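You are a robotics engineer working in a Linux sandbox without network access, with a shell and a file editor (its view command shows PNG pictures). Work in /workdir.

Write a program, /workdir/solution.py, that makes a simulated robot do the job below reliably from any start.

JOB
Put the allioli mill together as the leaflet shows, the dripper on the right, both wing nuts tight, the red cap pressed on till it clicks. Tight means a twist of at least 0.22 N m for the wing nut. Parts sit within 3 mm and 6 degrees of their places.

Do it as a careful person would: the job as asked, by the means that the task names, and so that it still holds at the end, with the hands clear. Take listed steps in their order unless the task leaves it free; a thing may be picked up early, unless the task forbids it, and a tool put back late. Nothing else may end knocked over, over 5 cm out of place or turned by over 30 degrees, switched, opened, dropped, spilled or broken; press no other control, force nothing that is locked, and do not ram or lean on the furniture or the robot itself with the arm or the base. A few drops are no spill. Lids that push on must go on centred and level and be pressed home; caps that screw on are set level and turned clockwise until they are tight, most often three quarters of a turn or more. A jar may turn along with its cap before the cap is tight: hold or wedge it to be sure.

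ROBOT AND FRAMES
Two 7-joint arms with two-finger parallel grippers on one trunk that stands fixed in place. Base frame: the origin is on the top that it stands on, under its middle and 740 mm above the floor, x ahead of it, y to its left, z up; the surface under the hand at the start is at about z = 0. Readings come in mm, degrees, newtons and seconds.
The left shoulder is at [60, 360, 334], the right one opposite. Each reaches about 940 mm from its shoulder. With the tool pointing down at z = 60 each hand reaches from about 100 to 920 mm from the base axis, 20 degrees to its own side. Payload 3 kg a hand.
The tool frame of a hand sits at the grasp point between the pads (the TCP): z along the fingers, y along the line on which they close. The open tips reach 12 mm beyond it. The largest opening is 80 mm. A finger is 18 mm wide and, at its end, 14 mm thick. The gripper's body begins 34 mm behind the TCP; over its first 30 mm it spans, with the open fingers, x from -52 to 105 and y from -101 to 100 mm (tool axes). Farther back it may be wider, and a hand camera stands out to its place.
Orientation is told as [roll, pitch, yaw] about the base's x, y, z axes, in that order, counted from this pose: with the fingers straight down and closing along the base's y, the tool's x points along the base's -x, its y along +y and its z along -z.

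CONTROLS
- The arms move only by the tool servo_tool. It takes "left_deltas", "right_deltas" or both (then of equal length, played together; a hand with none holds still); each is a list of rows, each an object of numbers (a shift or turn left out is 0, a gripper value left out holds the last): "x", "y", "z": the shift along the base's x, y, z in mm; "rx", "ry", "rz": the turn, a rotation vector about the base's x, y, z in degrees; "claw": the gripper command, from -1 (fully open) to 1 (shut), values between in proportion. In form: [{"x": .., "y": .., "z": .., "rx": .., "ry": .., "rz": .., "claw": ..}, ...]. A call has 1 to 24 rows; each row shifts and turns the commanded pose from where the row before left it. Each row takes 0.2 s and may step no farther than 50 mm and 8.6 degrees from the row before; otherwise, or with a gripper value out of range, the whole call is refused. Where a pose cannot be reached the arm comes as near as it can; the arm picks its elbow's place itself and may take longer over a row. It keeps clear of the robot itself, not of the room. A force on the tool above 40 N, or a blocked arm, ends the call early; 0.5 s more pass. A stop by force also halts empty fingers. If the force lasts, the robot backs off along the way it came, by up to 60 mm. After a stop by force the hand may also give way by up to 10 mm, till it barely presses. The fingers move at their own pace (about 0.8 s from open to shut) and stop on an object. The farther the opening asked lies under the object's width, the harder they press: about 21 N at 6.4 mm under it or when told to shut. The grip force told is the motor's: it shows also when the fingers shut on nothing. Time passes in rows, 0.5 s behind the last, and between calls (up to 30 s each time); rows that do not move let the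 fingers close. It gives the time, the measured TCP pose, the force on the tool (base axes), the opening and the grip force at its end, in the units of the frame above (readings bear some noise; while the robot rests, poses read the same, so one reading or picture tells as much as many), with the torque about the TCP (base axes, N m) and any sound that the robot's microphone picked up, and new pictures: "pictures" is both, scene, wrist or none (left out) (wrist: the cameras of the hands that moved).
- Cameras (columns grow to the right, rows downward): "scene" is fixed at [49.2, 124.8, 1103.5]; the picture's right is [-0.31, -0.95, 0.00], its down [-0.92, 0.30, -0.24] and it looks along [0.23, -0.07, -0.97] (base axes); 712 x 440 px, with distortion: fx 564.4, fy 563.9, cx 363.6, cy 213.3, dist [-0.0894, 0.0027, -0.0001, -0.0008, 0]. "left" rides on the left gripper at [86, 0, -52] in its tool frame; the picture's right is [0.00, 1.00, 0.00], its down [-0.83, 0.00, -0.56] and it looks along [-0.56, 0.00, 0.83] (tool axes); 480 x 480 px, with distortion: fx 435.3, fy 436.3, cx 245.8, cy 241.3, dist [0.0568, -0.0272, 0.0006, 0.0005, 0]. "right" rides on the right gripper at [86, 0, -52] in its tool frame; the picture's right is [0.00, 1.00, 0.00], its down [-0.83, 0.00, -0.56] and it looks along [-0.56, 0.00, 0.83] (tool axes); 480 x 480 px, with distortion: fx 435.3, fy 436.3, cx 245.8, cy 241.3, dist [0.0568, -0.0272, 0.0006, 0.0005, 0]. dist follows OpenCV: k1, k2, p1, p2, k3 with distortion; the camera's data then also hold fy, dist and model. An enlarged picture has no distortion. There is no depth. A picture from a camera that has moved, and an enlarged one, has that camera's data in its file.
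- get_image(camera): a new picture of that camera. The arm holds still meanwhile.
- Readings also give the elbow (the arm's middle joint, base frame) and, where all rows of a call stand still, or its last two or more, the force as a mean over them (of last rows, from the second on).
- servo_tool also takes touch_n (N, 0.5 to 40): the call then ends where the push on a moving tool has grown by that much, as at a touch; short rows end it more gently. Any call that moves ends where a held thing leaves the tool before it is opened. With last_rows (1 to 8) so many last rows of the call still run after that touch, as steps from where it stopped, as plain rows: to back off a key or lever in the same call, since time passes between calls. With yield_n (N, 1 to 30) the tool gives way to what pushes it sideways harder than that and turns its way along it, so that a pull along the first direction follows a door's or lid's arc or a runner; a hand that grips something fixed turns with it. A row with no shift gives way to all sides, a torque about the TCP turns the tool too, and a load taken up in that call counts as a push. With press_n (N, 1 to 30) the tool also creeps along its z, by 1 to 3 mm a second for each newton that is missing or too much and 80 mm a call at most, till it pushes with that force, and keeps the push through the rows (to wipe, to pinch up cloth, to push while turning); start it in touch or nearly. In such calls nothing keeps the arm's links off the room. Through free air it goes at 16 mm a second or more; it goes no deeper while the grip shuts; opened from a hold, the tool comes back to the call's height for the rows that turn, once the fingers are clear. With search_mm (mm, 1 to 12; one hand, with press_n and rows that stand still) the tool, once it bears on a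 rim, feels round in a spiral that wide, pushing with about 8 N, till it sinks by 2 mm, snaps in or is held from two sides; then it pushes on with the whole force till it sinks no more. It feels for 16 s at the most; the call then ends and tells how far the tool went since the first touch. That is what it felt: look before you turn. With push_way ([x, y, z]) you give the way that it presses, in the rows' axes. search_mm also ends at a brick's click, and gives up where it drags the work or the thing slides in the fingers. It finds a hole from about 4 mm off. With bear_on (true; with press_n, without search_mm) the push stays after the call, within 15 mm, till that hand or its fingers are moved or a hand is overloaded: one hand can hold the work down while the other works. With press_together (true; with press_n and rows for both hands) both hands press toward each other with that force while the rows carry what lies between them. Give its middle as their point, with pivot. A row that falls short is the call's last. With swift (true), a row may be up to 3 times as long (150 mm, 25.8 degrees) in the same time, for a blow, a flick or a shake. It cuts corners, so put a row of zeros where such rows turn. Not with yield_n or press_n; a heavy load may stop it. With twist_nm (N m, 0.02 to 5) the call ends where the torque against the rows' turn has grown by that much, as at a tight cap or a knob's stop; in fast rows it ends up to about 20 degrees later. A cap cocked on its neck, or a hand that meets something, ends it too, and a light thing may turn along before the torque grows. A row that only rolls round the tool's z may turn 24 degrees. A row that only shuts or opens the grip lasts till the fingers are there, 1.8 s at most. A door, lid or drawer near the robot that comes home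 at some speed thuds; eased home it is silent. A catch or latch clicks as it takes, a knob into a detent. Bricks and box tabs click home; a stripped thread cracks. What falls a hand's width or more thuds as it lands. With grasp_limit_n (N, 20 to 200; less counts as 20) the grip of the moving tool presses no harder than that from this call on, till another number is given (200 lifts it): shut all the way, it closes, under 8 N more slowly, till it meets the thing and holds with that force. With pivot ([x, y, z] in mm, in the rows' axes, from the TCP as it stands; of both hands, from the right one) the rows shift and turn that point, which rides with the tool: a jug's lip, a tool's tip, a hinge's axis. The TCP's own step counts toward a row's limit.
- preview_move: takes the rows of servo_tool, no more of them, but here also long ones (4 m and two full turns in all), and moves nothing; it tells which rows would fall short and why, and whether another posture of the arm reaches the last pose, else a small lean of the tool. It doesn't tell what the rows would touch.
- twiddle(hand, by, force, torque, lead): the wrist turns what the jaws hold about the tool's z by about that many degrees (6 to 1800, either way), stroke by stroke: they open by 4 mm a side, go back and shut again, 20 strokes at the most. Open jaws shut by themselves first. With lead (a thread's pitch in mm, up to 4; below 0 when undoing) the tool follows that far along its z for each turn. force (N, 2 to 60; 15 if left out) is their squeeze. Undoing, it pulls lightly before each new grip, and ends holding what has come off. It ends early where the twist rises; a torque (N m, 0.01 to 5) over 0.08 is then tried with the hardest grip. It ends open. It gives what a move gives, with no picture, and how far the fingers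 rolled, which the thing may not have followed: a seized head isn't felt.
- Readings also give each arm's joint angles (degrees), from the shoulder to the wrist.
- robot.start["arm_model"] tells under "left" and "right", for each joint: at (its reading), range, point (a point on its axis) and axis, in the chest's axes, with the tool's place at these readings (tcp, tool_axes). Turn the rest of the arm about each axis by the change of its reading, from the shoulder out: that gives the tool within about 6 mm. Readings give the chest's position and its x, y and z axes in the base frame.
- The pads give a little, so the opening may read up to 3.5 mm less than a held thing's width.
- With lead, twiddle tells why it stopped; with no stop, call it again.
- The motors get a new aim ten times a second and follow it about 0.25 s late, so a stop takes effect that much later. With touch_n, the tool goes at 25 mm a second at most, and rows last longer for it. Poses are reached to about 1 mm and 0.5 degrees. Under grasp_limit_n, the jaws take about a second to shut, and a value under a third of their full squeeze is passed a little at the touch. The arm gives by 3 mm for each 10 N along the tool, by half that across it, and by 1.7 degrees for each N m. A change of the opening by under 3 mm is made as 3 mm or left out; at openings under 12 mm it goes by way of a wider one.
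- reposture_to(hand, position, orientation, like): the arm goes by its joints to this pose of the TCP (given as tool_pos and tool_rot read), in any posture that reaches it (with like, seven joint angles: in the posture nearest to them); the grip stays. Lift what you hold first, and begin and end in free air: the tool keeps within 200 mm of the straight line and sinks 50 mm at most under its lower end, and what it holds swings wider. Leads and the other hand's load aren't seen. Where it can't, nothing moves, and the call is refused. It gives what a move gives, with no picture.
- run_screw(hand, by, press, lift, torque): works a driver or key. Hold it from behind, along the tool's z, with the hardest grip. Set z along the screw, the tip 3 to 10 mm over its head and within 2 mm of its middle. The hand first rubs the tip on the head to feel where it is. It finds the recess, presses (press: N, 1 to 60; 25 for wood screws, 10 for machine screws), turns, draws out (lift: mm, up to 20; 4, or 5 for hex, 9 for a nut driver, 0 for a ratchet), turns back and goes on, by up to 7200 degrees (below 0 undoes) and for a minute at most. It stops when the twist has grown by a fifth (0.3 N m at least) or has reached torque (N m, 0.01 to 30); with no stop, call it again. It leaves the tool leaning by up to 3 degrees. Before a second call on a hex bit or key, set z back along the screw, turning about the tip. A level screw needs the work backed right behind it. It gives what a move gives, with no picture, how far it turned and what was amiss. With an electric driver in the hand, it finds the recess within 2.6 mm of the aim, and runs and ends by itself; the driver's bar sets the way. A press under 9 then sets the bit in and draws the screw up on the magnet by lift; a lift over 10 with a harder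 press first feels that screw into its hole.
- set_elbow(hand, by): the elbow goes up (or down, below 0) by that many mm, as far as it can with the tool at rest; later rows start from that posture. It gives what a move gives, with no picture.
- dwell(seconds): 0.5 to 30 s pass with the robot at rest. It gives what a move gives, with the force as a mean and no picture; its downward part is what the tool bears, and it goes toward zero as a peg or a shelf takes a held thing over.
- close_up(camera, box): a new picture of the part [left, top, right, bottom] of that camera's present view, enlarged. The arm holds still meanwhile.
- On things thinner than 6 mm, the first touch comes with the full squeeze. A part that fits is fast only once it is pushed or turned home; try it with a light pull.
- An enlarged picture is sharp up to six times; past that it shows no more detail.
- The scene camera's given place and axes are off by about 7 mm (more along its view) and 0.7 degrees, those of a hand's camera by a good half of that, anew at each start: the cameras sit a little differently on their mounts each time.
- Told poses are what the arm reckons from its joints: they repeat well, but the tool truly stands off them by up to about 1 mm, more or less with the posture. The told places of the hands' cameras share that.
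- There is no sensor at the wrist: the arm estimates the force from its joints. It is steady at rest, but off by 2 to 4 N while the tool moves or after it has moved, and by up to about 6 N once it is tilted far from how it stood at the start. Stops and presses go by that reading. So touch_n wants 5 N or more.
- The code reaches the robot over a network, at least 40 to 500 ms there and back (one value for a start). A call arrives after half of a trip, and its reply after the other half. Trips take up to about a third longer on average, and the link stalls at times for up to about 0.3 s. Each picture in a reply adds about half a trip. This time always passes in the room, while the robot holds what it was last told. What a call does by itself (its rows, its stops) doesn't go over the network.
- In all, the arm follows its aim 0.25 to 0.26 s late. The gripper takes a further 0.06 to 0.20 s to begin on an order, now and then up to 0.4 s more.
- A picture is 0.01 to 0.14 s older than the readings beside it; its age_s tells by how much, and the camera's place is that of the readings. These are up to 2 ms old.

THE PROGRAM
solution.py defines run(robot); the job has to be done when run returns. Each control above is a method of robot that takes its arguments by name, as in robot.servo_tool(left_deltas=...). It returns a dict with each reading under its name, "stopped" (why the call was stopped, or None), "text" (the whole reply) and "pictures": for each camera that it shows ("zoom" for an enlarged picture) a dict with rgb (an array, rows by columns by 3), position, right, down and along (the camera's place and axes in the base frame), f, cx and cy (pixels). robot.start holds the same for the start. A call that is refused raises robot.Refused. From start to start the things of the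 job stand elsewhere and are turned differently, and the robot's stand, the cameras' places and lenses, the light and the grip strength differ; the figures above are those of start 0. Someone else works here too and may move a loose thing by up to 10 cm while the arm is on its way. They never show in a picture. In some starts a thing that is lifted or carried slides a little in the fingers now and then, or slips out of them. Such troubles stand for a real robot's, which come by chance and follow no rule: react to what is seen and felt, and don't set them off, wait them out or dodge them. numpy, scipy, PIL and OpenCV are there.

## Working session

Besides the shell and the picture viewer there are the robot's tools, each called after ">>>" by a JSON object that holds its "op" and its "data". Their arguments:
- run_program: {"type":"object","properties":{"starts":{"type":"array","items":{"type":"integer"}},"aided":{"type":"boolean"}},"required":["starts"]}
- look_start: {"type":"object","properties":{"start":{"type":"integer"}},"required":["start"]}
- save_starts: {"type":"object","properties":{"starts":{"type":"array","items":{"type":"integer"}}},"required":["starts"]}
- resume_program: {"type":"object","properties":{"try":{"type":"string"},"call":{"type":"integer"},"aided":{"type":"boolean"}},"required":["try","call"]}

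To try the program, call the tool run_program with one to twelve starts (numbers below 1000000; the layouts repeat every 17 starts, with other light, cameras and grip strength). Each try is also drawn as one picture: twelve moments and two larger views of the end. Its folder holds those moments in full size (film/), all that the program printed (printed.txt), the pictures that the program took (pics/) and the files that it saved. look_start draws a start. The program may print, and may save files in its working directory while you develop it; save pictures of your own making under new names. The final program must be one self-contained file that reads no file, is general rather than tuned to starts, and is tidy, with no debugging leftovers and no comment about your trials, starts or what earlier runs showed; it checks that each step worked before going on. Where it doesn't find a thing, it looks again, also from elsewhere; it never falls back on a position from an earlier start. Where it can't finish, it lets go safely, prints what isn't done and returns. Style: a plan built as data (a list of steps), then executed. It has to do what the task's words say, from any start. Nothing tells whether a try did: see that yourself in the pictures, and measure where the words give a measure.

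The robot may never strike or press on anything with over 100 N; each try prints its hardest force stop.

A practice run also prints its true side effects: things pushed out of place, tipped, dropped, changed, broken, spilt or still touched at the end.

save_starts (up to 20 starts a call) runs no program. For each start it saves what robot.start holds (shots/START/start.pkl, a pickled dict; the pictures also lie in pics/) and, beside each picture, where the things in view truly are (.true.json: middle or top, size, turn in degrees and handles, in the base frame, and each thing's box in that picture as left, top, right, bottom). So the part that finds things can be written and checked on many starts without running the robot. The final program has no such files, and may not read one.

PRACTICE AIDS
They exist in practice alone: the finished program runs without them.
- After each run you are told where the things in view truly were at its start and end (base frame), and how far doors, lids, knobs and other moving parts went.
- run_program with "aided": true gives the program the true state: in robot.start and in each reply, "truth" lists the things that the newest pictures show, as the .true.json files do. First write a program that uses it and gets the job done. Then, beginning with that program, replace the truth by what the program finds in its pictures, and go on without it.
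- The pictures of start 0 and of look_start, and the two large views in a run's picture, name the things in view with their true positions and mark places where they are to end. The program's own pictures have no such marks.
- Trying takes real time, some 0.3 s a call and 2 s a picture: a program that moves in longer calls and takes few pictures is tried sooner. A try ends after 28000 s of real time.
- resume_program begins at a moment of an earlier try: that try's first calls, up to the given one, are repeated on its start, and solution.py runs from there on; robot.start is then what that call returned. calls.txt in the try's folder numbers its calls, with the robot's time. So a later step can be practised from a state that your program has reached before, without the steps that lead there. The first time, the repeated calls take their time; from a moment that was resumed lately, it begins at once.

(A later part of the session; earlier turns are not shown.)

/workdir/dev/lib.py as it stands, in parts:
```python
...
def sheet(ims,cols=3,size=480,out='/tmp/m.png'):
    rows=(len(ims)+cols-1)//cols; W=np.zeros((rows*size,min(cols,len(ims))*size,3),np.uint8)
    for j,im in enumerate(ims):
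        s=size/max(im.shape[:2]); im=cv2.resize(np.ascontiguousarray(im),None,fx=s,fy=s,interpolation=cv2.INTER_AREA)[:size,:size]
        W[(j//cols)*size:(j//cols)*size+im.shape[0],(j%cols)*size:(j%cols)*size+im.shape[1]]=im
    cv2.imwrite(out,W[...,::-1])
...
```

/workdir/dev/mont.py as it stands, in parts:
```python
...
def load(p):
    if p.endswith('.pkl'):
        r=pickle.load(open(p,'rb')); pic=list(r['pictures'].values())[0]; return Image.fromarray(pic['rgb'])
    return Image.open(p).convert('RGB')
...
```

```bash
cd /workdir && ls runs runs/003_start0 runs/006_start0 runs/007_start0 runs/008_start0 runs/009_start17 | head -150; cat solution.py; python -c "
import pickle
s=pickle.load(open('shots/0/start.pkl','rb'))
print({k:(v if k not in('pictures','text') else '...') for k,v in s.items()})
"
```

```text
runs:
002_start0
003_start0
004_start0
005_start0
006_start0
007_start0
008_start0
009_start17
009_start18
009_start19
009_start20
009_start21
009_start22
009_start23
009_start24
009_start25

runs/003_start0:
a0.pkl
a1.pkl
a2.pkl
a3.pkl
a4.pkl
a5.pkl
a6.pkl
a7.pkl
az0.pkl
az1.pkl
az2.pkl
az3.pkl
az4.pkl
az5.pkl
az6.pkl
az7.pkl
b0.pkl
b1.pkl
b2.pkl
b3.pkl
b4.pkl
b5.pkl
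b6.pkl
bz0.pkl
bz1.pkl
bz2.pkl
bz3.pkl
bz4.pkl
bz5.pkl
bz6.pkl
calls.txt
film
film.png
l0.pkl
lz0.pkl
lz1.pkl
pics
printed.txt
solution.py

runs/006_start0:
bl0.pkl
bl1.pkl
bl2.pkl
bl3.pkl
bl4.pkl
bl5.pkl
br0.pkl
br1.pkl
br2.pkl
br3.pkl
br4.pkl
br5.pkl
calls.txt
film
film.png
h0.pkl
h1.pkl
h2.pkl
h3.pkl
h4.pkl
pics
pl0.pkl
pl1.pkl
pl2.pkl
pl3.pkl
pl3z.pkl
pl4.pkl
pl4z.pkl
pl5.pkl
pl5z.pkl
pl6.pkl
pl6z.pkl
pl7.pkl
pl7z.pkl
printed.txt
solution.py

runs/007_start0:
beater_held.pkl
beater_open.pkl
beater_pre.pkl
beater_s0.pkl
beater_s1.pkl
beater_shut.pkl
beater_z0.pkl
beater_z1.pkl
calls.txt
cap_held.pkl
cap_open.pkl
cap_pre.pkl
cap_s0.pkl
cap_s1.pkl
cap_shut.pkl
cap_z0.pkl
cap_z1.pkl
dripper_held.pkl
dripper_open.pkl
dripper_pre.pkl
dripper_s0.pkl
dripper_s1.pkl
dripper_shut.pkl
dripper_z0.pkl
dripper_z1.pkl
film
film.png
lid_held.pkl
lid_open.pkl
lid_pre.pkl
lid_s0.pkl
lid_s1.pkl
lid_shut.pkl
lid_z0.pkl
lid_z1.pkl
pics
printed.txt
solution.py

runs/008_start0:
bridge_held.pkl
bridge_open.pkl
bridge_pre.pkl
bridge_s0.pkl
bridge_s1.pkl
bridge_shut.pkl
bridge_z0.pkl
bridge_z1.pkl
calls.txt
dripper_held.pkl
dripper_open.pkl
dripper_pre.pkl
import numpy as np, cv2, pickle, json
from scipy.spatial.transform import Rotation as Rot
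R0 = np.diag([-1.0, 1.0, -1.0])
def rot_of(rpy): return Rot.from_euler('xyz', rpy, degrees=True).as_matrix() @ R0
def rpy_of(R): return Rot.from_matrix(R @ R0.T).as_euler('xyz', degrees=True)
class H:
    def __init__(s, robot):
        s.r = robot; s.last = robot.start; s.n = 0
        s.cmd = {h: s.pose(h) for h in ('left','right')}
    def pose(s, h):
        return np.array(s.last[h+'_tool_pos'], float), rot_of(s.last[h+'_tool_rot'])
    def rows(s, h, p, R, step=40, astep=8, claw=None):
        p0, Rr = s.cmd[h]
        d = np.array(p, float) - p0
        rv = Rot.from_matrix(R @ Rr.T).as_rotvec(degrees=True)
        n = int(max(1, np.ceil(np.linalg.norm(d)/step), np.ceil(np.linalg.norm(rv)/astep)))
        row = dict(zip(['x','y','z','rx','ry','rz'], [float(v) for v in np.r_[d, rv]/n]))
        if claw is not None: row['claw'] = claw
        return [dict(row) for _ in range(n)]
    def go(s, h, p, R=None, step=40, astep=8, claw=None, **kw):
        if R is None: R = s.cmd[h][1]
        rows = s.rows(h, p, R, step, astep, claw)
        while rows:
            s.last = s.r.servo_tool(**{h+'_deltas': rows[:24]}, **kw)
            rows = rows[24:]
            if s.last['stopped']: print('STOP', s.last['stopped']); break
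        s.cmd[h] = (np.array(p,float), R)
        pm, Rm = s.pose(h)
        if s.last['stopped'] or np.linalg.norm(pm-p)>4:
            print('SHORT', pm, p, [l for l in s.last['text'].split('\n') if 'short' in l or 'stop' in l]); s.cmd[h] = (pm,Rm)
        return s.last
    def save(s, name, rep):
        pickle.dump(rep, open(name+'.pkl','wb'))
    def shot(s, cam, name):
        rep = s.r.get_image(camera=cam); rep['state']={k:v for k,v in s.last.items() if k!='pictures'}
        s.save(name, rep); return rep
    def zoom(s, cam, box, name):
        rep = s.r.close_up(camera=cam, box=box); rep['state']={k:v for k,v in s.last.items() if k!='pictures'}
        s.save(name, rep); return rep
def Ryaw(yaw, pitch=0, roll=0):
    return Rot.from_euler('z', yaw, degrees=True).as_matrix() @ rot_of([roll, pitch, 0])
def camlook(h, hand, target, dist, yaw, elev, **kw):
    """put the hand camera at dist from target, looking along heading yaw, elev degrees below the horizon"""
    pitch = elev - 56.0   # tool pitch 0 -> camera looks 56 deg below horizon
    R = Ryaw(yaw, pitch)
    along = R @ np.array([-0.56,0,0.8285])
    cam = np.array(target,float) - dist*along
    p = cam - R @ np.array([86,0,-52.])
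    return h.go(hand, p, R, **kw)
def run(robot):
    h = H(robot)
    def both(pl,Rl,pr,Rr):
        for hand,p,R in (('left',pl,Rl),('right',pr,Rr)): h.go(hand,p,R,step=50,astep=8.5)
    for hand in ('left','right'):
        p=h.pose(hand)[0].copy(); p[2]=410; h.go(hand,p)
    h.go('right',[380,-290,410],Ryaw(0,34)); h.shot('right','s_r0')
    h.go('left',[380,310,410],Ryaw(0,34)); h.shot('left','s_l0')
    h.go('left',[360,30,410],Ryaw(0,34)); h.shot('left','s_l1')
    h.go('left',[330,250,300],Ryaw(-70,10)); h.shot('left','s_l2')
    h.go('left',[380,310,410],Ryaw(0,34))
    h.go('right',[330,-230,300],Ryaw(30,34)); h.shot('right','s_r1')
    h.go('right',[330,-330,280],Ryaw(80,0)); h.shot('right','s_r2')
{'stopped': None, 'text': '...', 't': 0.0, 'left_tool_pos': [519.9, 434.2, 402.0], 'left_tool_rot': [0.0, 0.1, 0.0], 'left_ft_force': [0.0, 0.0, 0.0], 'left_moment': [0.0, 0.0, 0.0], 'left_opening': 80.0, 'left_grasp_force': 0.1, 'left_joint angles': [-7.6, -16.6, -1.4, 126.2, -0.5, 70.4, -8.7], 'left_elbow': [48.9, 361.0, 660.0], 'right_tool_pos': [611.9, -133.5, 388.1], 'right_tool_rot': [0.0, 0.0, 0.1], 'right_ft_force': [0.0, 0.0, 0.0], 'right_moment': [0.0, 0.0, 0.0], 'right_opening': 80.0, 'right_grasp_force': 0.1, 'right_joint angles': [17.7, 6.6, 4.8, 101.9, -0.6, 71.5, 22.6], 'right_elbow': [170.1, -317.1, 639.1], 'chest position': [0.0, -0.0, 334.2], 'chest axes': [[1.0, 0.0004, 0.0], [-0.0004, 1.0, 0.0], [0.0, 0.0, 1.0]], 'pictures': '...', 'arm_model': {'left': {'at': [-7.55, -16.58, -1.42, 126.23, -0.46, 70.41, -8.74], 'range': [[-164.0, 164.0], [-99.0, 99.0], [-164.0, 164.0], [6.0, 174.0], [-164.0, 164.0], [-33.0, 179.0], [-209.0, 119.0]], 'point': [[60.0, 360.0, 0.0], [60.0, 360.0, 0.0], [-29.4, 348.1, 302.9], [48.7, 360.6, 326.4], [433.4, 420.5, 275.0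], [433.4, 420.5, 275.0], [520.3, 434.0, 167.9]], 'axis': [[0.0, 0.0, -1.0], [-0.1314, 0.9913, 0.0], [0.2829, 0.0375, -0.9584], [-0.155, 0.9879, -0.0071], [-0.9308, -0.1436, 0.3363], [-0.1523, 0.9883, 0.0005], [0.0011, -0.0003, 1.0]], 'slides': [False, False, False, False, False, False, False], 'tcp': [520.2, 434.0, 67.9], 'tool_axes': [[-1.0, -0.0004, 0.0011], [-0.0004, 1.0, 0.0003], [-0.0011, 0.0003, -1.0]]}, 'right': {'at': [17.75, 6.56, 4.77, 101.92, -0.57, 71.54, 22.64], 'range': [[-164.0, 164.0], [-99.0, 99.0], [-164.0, 164.0], [6.0, 174.0], [-164.0, 164.0], [-33.0, 179.0], [-209.0, 119.0]], 'point': [[60.0, -360.0, 0.0], [60.0, -360.0, 0.0], [94.4, -349.0, 314.0], [170.1, -317.6, 304.6], [530.6, -167.9, 261.3], [530.6, -167.9, 261.3], [611.8, -133.9, 154.3]], 'axis': [[0.0, 0.0, 1.0], [-0.3048, 0.9524, 0.0], [0.1088, 0.0348, 0.9935], [-0.3825, 0.9239, 0.0095], [0.8753, 0.3656, -0.3166], [-0.3854, 0.9227, 0.0001], [0.0, 0.0001, -1.0]], 'slides': [False, False, False, False, False, False, False], 'tcp': [611.8, -133.9, 54.3], 'tool_axes': [[-1.0, -0.0006, 0.0], [-0.0006, 1.0, 0.0001], [0.0, 0.0001, -1.0]]}}}
```

View /workdir/start0/pics/000_scene.png

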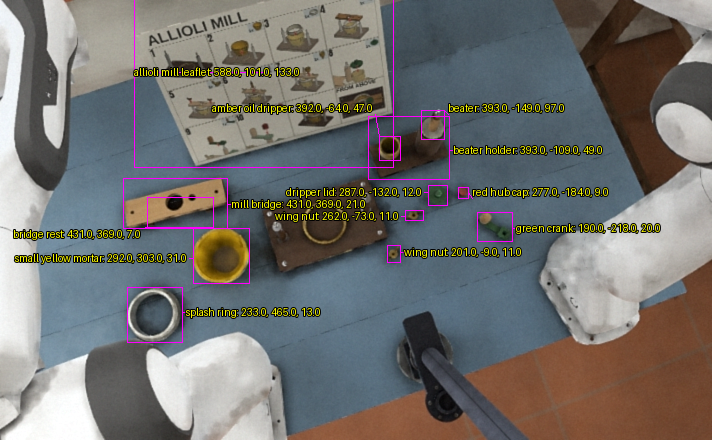

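```bash
cd /workdir && python - <<'E'
exec(open('dev/lib.py').read())
ims=[]
for f in ['lz0','lz1']:
    r=pickle.load(open(f'runs/003_start0/{f}.pkl','rb')); ims.append(list(r['pictures'].values())[0]['rgb'][::-1,::-1])
sheet(ims,2,720)
E
cat shots/3/pics/000_scene.true.json | head -c 3000; cat runs/008_start0/printed.txt | head -40; cat runs/008_start0/calls.txt | head -20
```

```text
{"time_s": 0.0, "things": [{"name": "small yellow mortar", "centre": [226.0, 226.0, 31.0], "size": [104.0, 104.0, 62.0], "yaw": -80.0, "tilt": 0, "foot_top_z": [0.0, 62.0], "box": [180, 210, 235, 263]}, {"name": "splash ring", "centre": [223.0, 378.0, 13.0], "size": [102.0, 102.0, 26.0], "yaw": -79.0, "tilt": 0, "foot_top_z": [0.0, 26.0], "box": [114, 211, 166, 260]}, {"name": "mill bridge", "centre": [438.0, 266.0, 21.0], "size": [200.0, 52.0, 14.0], "yaw": -87.0, "tilt": 0, "foot_top_z": [14.0, 28.0], "box": [164, 126, 263, 158]}, {"name": "amber oil dripper", "centre": [474.0, -254.0, 47.0], "size": [40.0, 40.0, 62.0], "yaw": -100.0, "tilt": 0, "foot_top_z": [16.0, 78.0], "box": [456, 133, 479, 156]}, {"name": "dripper lid", "centre": [308.0, -289.0, 12.0], "size": [40.0, 40.0, 23.0], "yaw": -97.0, "tilt": 0, "foot_top_z": [0.0, 23.0], "box": [464, 224, 484, 243]}, {"name": "beater", "centre": [459.0, -337.0, 97.0], "size": [43.0, 43.0, 164.0], "yaw": -100.0, "tilt": 0, "foot_top_z": [15.0, 179.0], "box": [501, 130, 525, 160]}, {"name": "green crank", "centre": [359.0, -401.0, 20.0], "size": [70.0, 22.0, 40.0], "yaw": -93.0, "tilt": 0, "foot_top_z": [0.0, 40.0], "box": [513, 205, 548, 225]}, {"name": "wing nut", "centre": [210.0, -148.0, 11.0], "size": [38.0, 17.0, 22.0], "yaw": -139.0, "tilt": 0, "foot_top_z": [0.0, 22.0], "box": [393, 263, 407, 281]}, {"name": "wing nut", "centre":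 [451.0, -100.0, 11.0], "size": [38.0, 17.0, 22.0], "yaw": -48.0, "tilt": 0, "foot_top_z": [0.0, 22.0], "box": [381, 150, 396, 163]}, {"name": "red hub cap", "centre": [292.0, -187.0, 9.0], "size": [18.0, 18.0, 17.0], "yaw": -71.0, "tilt": 0, "foot_top_z": [0.0, 17.0], "box": [419, 230, 428, 240]}, {"name": "allioli mill leaflet", "centre": [602.0, 84.0, 133.0], "size": [420.0, 193.0, 265.0], "yaw": -89.0, "tilt": 0, "foot_top_z": [0.0, 265.0], "box": [200, -12, 422, 136]}, {"name": "beater holder", "centre": [466.0, -298.0, 49.0], "size": [150.0, 70.0, 98.0], "yaw": -100.0, "tilt": 0, "foot_top_z": [0.0, 98.0], "box": [444, 137, 526, 188]}, {"name": "bridge rest", "centre": [438.0, 266.0, 7.0], "size": [132.0, 60.0, 14.0], "yaw": -87.0, "tilt": 0, "foot_top_z": [0.0, 14.0], "box": [182, 141, 246, 161]}]}dripper down 13.1 [391.9, -63.7, 73.0] [0.2, 0.0, -90.0] [-0.8, -0.9, 0.3] [-0.04, -0.23, 0.13] 69.8 0.1 None
dripper shut 15.0 [391.8, -63.7, 73.0] [0.2, 0.0, -90.0] [-0.8, -0.8, 0.3] [-0.03, -0.22, 0.12] 39.8 21.1 None
dripper up 20.4 [391.5, -64.5, 330.5] [0.2, 0.0, -90.0] [-0.6, 0.5, -0.6] [0.06, -0.02, 0.0] 39.8 21.2 None
dripper back 36.7 [392.2, -63.5, 72.9] [0.0, 0.0, -89.8] [-1.1, 0.4, 4.4] [-0.01, -0.24, 0.09] 39.8 21.3 None
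nut down 48.5 [262.2, -72.3, 14.4] [0.2, -0.2, 2.7] [0.6, 0.0, 0.9] [0.19, 0.05, 0.23] 60.1 0.1 None
nut shut 50.3 [262.2, -72.2, 13.9] [0.2, -0.2, 2.7] [1.2, 1.2, 0.9] [0.02, 0.07, 0.19] 37.4 20.8 None
nut up 56.1 [261.9, -72.8, 330.2] [-0.3, 0.0, 3.1] [-1.4, -0.5, 0.0] [0.11, -0.04, 0.02] 37.4 21.2 None
nut back 71.3 [262.5, -72.4, 14.2] [0.0, -0.1, 2.9] [-1.4, -0.4, 1.6] [0.14, 0.02, 0.26] 37.4 21.0 None
nutb down 82.7 [201.5, -8.7, 14.2] [0.0, 0.0, 34.8] [-0.2, 1.7, 0.8] [-0.18, 0.0, 0.23] 59.7 0.2 None
nutb shut 84.6 [201.4, -8.8, 14.5] [0.0, 0.1, 34.8] [-0.2, 1.6, 0.7] [-0.19, 0.01, 0.22] 37.4 21.1 None
nutb up 90.3 [200.9, -9.0, 330.9] [0.0, 0.1, 34.8] [-0.3, 0.9, -0.4] [-0.03, -0.02, -0.07] 37.4 21.1 None
nutb back 106.4 [201.6, -8.6, 14.8] [-0.1, 0.0, 34.9] [-0.7, -0.5, -1.1] [0.16, -0.11, 0.12] 37.4 21.1 None
SHORT [341.1 302.4  72.7] [340.5, 303.5, 58] ["left hand out of reach, approached as far as the arm can: row 4 (row 4: the arm would meet the robot's body; short by 4.0 mm and 0.0 degrees)"]
mortar down 127.1 [341.1, 302.4, 72.7] [-0.1, -0.2, -89.9] [-0.3, 1.4, -1.2] [-0.11, -0.02, -0.11] 36.3 0.0 None
mortar shut 128.5 [341.1, 302.5, 72.7] [-0.1, -0.1, -89.9] [-0.4, 1.4, -1.3] [-0.1, -0.02, -0.11] 0.0 15.3 None
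mortar up 133.5 [340.6, 304.3, 330.0] [0.0, -0.1, -89.9] [-0.7, 0.3, -1.7] [0.03, 0.07, -0.05] 0.0 15.3 None
SHORT [340.4 304.5  73.5] [340.5, 303.5, 58.5] ["left hand out of reach, approached as far as the arm can: row 10 (row 10: the arm would meet the robot's body; short by 5.0 mm and 0.0 degrees)"]
mortar back 148.3 [340.4, 304.5, 73.5] [-0.1, 0.0, -90.0] [0.0, -0.7, 0.0] [-0.02, 0.05, -0.02] 0.0 15.4 None
bridge down 159.5 [431.2, 367.8, 27.6] [0.2, 0.0, -94.2] [0.6, 0.7, -0.6] [-0.05, 0.03, -0.07] 76.0 0.0 None
bridge shut 161.4 [431.1, 368.0, 27.9] [0.3, 0.0, -94.2] [0.5, 0.7, -0.5] [-0.06, 0.01, -0.08] 51.9 21.5 None
bridge up 167.0 [430.9, 368.6, 330.2] [0.2, 0.1, -94.2] [0.8, 0.5, -3.4] [-0.03, 0.14, -0.07] 51.9 20.3 None
bridge back 184.3 [430.9, 367.8, 28.1] [0.2, 0.0, -94.1] [0.1, 0.5, -1.9] [0.02, -0.04, 0.06] 51.9 21.1 None
SHORT [270.3 488.2 195.5] [269.475, 487.9245, 74] ['left hand out of reach, approached as far as the arm can: row 3 (row 3: joint 2, 4 at its end (1 is at the shoulder); short by 9.0 mm and 0.0 degrees)']
SHORT [270.6 488.2 191.6] [269.475, 487.9245, 24] ['left hand out of reach, approached as far as the arm can: row 1 (row 1: joint 2, 4 at its end (1 is at the shoulder); short by 6.0 mm and 0.0 degrees)']
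ring down 198.3 [270.6, 488.2, 191.6] [0.0, 0.0, -58.4] [0.3, 0.2, 0.3] [0.13, -0.06, -0.24] 30.0 0.1 None
ring shut 199.7 [270.7, 489.1, 191.8] [0.0, 0.0, -58.4] [0.5, -0.8, -0.5] [0.16, 0.04, -0.2] 0.0 16.4 None
SHORT [274.4 490.3 168.9] [269.475, 487.9245, 44] ['left hand out of reach, approached as far as the arm can: row 4 (row 4: joint 2, 4 at its end (1 is at the shoulder); short by 6.0 mm and 0.0 degrees)']
ring up 205.5 [269.3, 488.2, 329.3] [-0.8, 0.1, -58.3] [0.2, 0.0, -1.6] [0.22, 0.07, -0.12] 0.0 16.2 None
SHORT [271.4 490.6 189.6] [269.475, 487.9245, 134] ['left hand out of reach, approached as far as the arm can: row 6 (row 6: joint 2, 4 at its end (1 is at the shoulder); short by 7.0 mm and 0.0 degrees)']
SHORT [272.8 491.2 179.9] [269.475, 487.9245, 24.5] ['left hand out of reach, approached as far as the arm can: row 2 (row 2: joint 2, 4 at its end (1 is at the shoulder); short by 10.0 mm and 0.0 degrees)']
ring back 221.0 [272.8, 491.2, 179.9] [-0.4, 0.2, -58.1] [0.2, 0.1, -0.8] [-0.05, 0.17, 0.08] 0.0 17.1 None
1 1.0 s servo_tool
2 2.6 s servo_tool
3 5.6 s servo_tool
4 8.6 s servo_tool
5 9.6 s servo_tool
6 11.4 s servo_tool
7 11.5 s get_image
8 13.1 s servo_tool
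9 13.2 s get_image
10 15.0 s servo_tool
11 15.1 s get_image
12 16.5 s servo_tool
13 19.2 s servo_tool
14 20.4 s dwell
15 22.8 s servo_tool
16 22.9 s get_image
17 24.1 s servo_tool
18 24.2 s get_image
19 24.3 s close_up
20 25.6 s servo_tool
```

View /tmp/m.png

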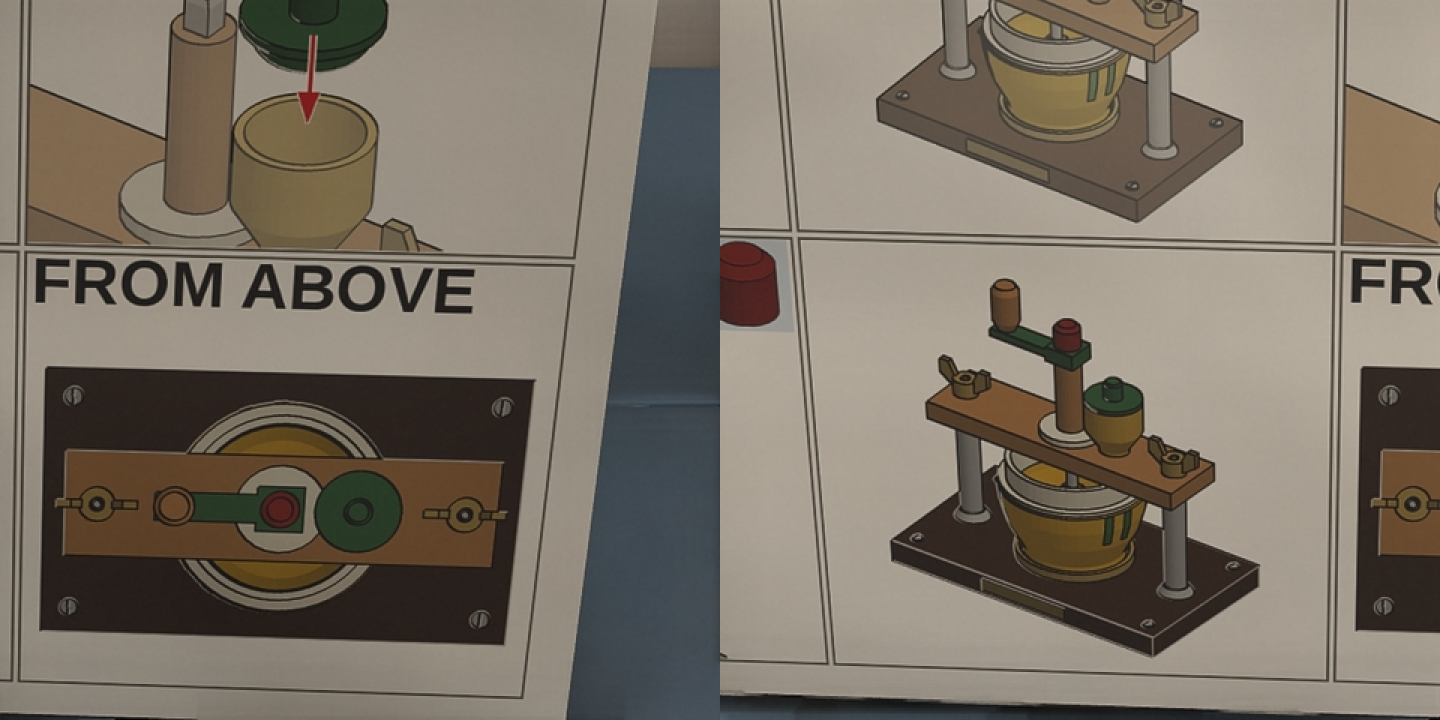

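```bash
cd /workdir && python - <<'E'
import pickle,glob,json
r=pickle.load(open('runs/008_start0/nut_held.pkl','rb'))
print({k:(v if k not in('pictures','state','truth') else '..') for k,v in r.items()})
print({k:v for k,v in r['state'].items() if k not in ('truth',)})
import numpy as np
print()
for s in range(17):
    th={}
    for f in glob.glob(f'shots/{s}/pics/*.true.json'):
        for t in json.load(open(f))['things']: th[(t['name'],tuple(t['centre']))]=t
    print(s,' '.join('%s(%d,%d,%d)'%(t['name'].split()[-1][:4],*t['centre'][:2],t['yaw']) for t in th.values() if t['name'] not in('bridge rest','beater','amber oil dripper')))
E
```

```text
{'stopped': None, 'text': 'taken', 'taken': '', 'truth': '..', 'pictures': '..', 'state': '..'}
{'stopped': None, 'text': "t: 57.7\nleft_tool_pos: [390.5, 119.8, 426.0]\nleft_tool_rot: [0.2, -36.0, -89.9]\nleft_ft_force: [1.0, 1.6, -0.7]\nleft_moment: [-0.03, -0.06, -0.05]\nleft_opening: 80.0\nleft_grasp_force: 0.1\nleft_joint angles: [37.4, -37.9, -10.8, 147.2, 30.3, 55.8, -76.2]\nleft_elbow: [-33.9, 451.1, 632.8]\nright_tool_pos: [390.8, -89.9, 330.6]\nright_tool_rot: [-0.1, -0.2, 0.0]\nright_ft_force: [-2.3, 0.2, -0.5]\nright_moment: [-0.01, -0.27, 0.04]\nright_opening: 37.4\nright_grasp_force: 21.2\nright_joint angles: [-6.3, -28.3, 42.0, 140.1, 20.6, 63.1, 22.6]\nright_elbow: [-29.1, -295.0, 641.4]\nright joints allow a turn about the tool's z of: [120.0, -250.0]\nchest position: [0.1, -0.0, 334.2]\nchest axes: [[1.0, 0.0001, 0.0], [-0.0001, 1.0, 0.0], [0.0, 0.0, 1.0]]", 't': 57.7, 'left_tool_pos': [390.5, 119.8, 426.0], 'left_tool_rot': [0.2, -36.0, -89.9], 'left_ft_force': [1.0, 1.6, -0.7], 'left_moment': [-0.03, -0.06, -0.05], 'left_opening': 80.0, 'left_grasp_force': 0.1, 'left_joint angles': [37.4, -37.9, -10.8, 147.2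, 30.3, 55.8, -76.2], 'left_elbow': [-33.9, 451.1, 632.8], 'right_tool_pos': [390.8, -89.9, 330.6], 'right_tool_rot': [-0.1, -0.2, 0.0], 'right_ft_force': [-2.3, 0.2, -0.5], 'right_moment': [-0.01, -0.27, 0.04], 'right_opening': 37.4, 'right_grasp_force': 21.2, 'right_joint angles': [-6.3, -28.3, 42.0, 140.1, 20.6, 63.1, 22.6], 'right_elbow': [-29.1, -295.0, 641.4], "right joints allow a turn about the tool's z of": [120.0, -250.0], 'chest position': [0.1, -0.0, 334.2], 'chest axes': [[1.0, 0.0001, 0.0], [-0.0001, 1.0, 0.0], [0.0, 0.0, 1.0]]}

0 mort(292,303,-114) ring(233,465,-101) brid(431,369,-94) lid(287,-132,-102) cran(190,-218,-143) nut(262,-73,-87) nut(201,-9,-55) cap(277,-184,-87) leaf(588,101,-92) hold(393,-109,-89)
1 mort(189,196,-85) ring(424,368,-77) brid(375,192,-56) lid(320,-280,-88) cran(335,-400,-98) nut(237,-196,-94) nut(185,-104,-44) cap(225,-324,-76) leaf(625,46,-90) hold(431,-214,-118)
2 mort(203,206,-86) ring(277,366,-86) brid(423,317,-93) lid(306,-265,-96) cran(242,-388,-106) nut(252,-227,-80) nut(202,-157,-77) cap(188,-327,-84) hold(419,-280,-87) leaf(590,20,-88)
3 mort(226,226,-80) ring(223,378,-79) brid(438,266,-87) lid(308,-289,-97) cran(359,-401,-93) nut(210,-148,-139) nut(451,-100,-48) cap(292,-187,-71) leaf(602,84,-89) hold(466,-298,-100)
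4 mort(269,182,-86) ring(331,390,-57) brid(468,299,-87) lid(326,-267,-105) cran(328,-373,-143) nut(146,-89,-108) nut(241,-211,-37) cap(176,-326,-98) leaf(610,-56,-92) hold(431,-260,-88)
5 mort(222,189,-60) ring(251,387,-127) brid(457,294,-98) lid(301,-288,-81) cran(370,-369,-107) nut(191,-103,-137) nut(363,-208,-50) cap(292,-233,-64) leaf(619,2,-91) hold(458,-144,-85)
6 mort(298,211,-81) ring(326,369,-85) brid(464,301,-81) lid(328,-272,-105) cran(323,-365,-96) nut(188,-139,-131) nut(298,-178,-91) cap(139,-268,-93) leaf(593,-42,-86) hold(415,-210,-98)
7 mort(241,199,-106) ring(312,388,-112) brid(434,250,-89) lid(328,-157,-73) cran(392,-395,-93) nut(145,-67,-100) nut(357,-220,-81) cap(362,-271,-127) leaf(613,-35,-90) hold(445,-227,-101)
8 mort(320,205,-103) ring(245,347,-91) brid(435,234,-91) lid(331,-176,-108) cran(280,-377,-99) nut(255,-190,-77) nut(421,-157,-54) cap(284,-267,-109) leaf(612,41,-94) hold(413,-285,-95)
9 mort(312,212,-85) ring(354,362,-112) brid(515,275,-57) lid(314,-263,-92) cran(315,-346,-138) nut(189,-125,-78) nut(237,-180,-76) cap(242,-340,-80) leaf(585,-91,-82) hold(404,-271,-88)
10 mort(241,202,-93) ring(381,306,-86) brid(502,280,-81) lid(211,-174,-89) cran(195,-255,-125) nut(139,-119,-116) nut(287,-205,-95) cap(339,-193,-127) leaf(590,-54,-88) hold(407,-323,-95)
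11 mort(298,315,-102) ring(211,457,-76) brid(423,352,-84) lid(324,-187,-104) cran(185,-200,-98) nut(140,35,-122) nut(254,-82,-70) cap(265,-167,-121) leaf(599,171,-84) hold(433,-157,-61)
12 mort(302,191,-81) ring(265,369,-84) brid(427,306,-97) lid(303,-293,-111) cran(420,-392,-130) nut(249,-205,-107) nut(291,-174,-86) cap(144,-192,-56) leaf(607,83,-91) hold(407,-169,-108)
13 mort(325,192,-84) ring(268,387,-85) brid(484,281,-86) lid(285,-210,-73) cran(197,-285,-111) nut(432,-108,-51) cap(364,-357,-99) hold(417,-230,-93) leaf(573,-47,-90)
14 brid(430,276,-98) lid(325,-261,-121) cran(267,-397,-118) nut(427,-159,-48) cap(382,-216,-102) leaf(588,59,-89) hold(498,-276,-91)
15 mort(310,228,-79) ring(329,385,-78) brid(532,235,-101) lid(255,-192,-56) cran(221,-398,-89) nut(132,-134,-119) nut(418,-65,-100) cap(336,-242,-79) leaf(605,-108,-95) hold(412,-286,-98)
16 mort(203,169,-79) ring(292,330,-74) brid(441,206,-96) lid(335,-295,-58) cran(414,-384,-91) nut(236,-179,-67) nut(338,-175,-60) cap(285,-202,-68) leaf(626,51,-89) hold(444,-206,-113)
```

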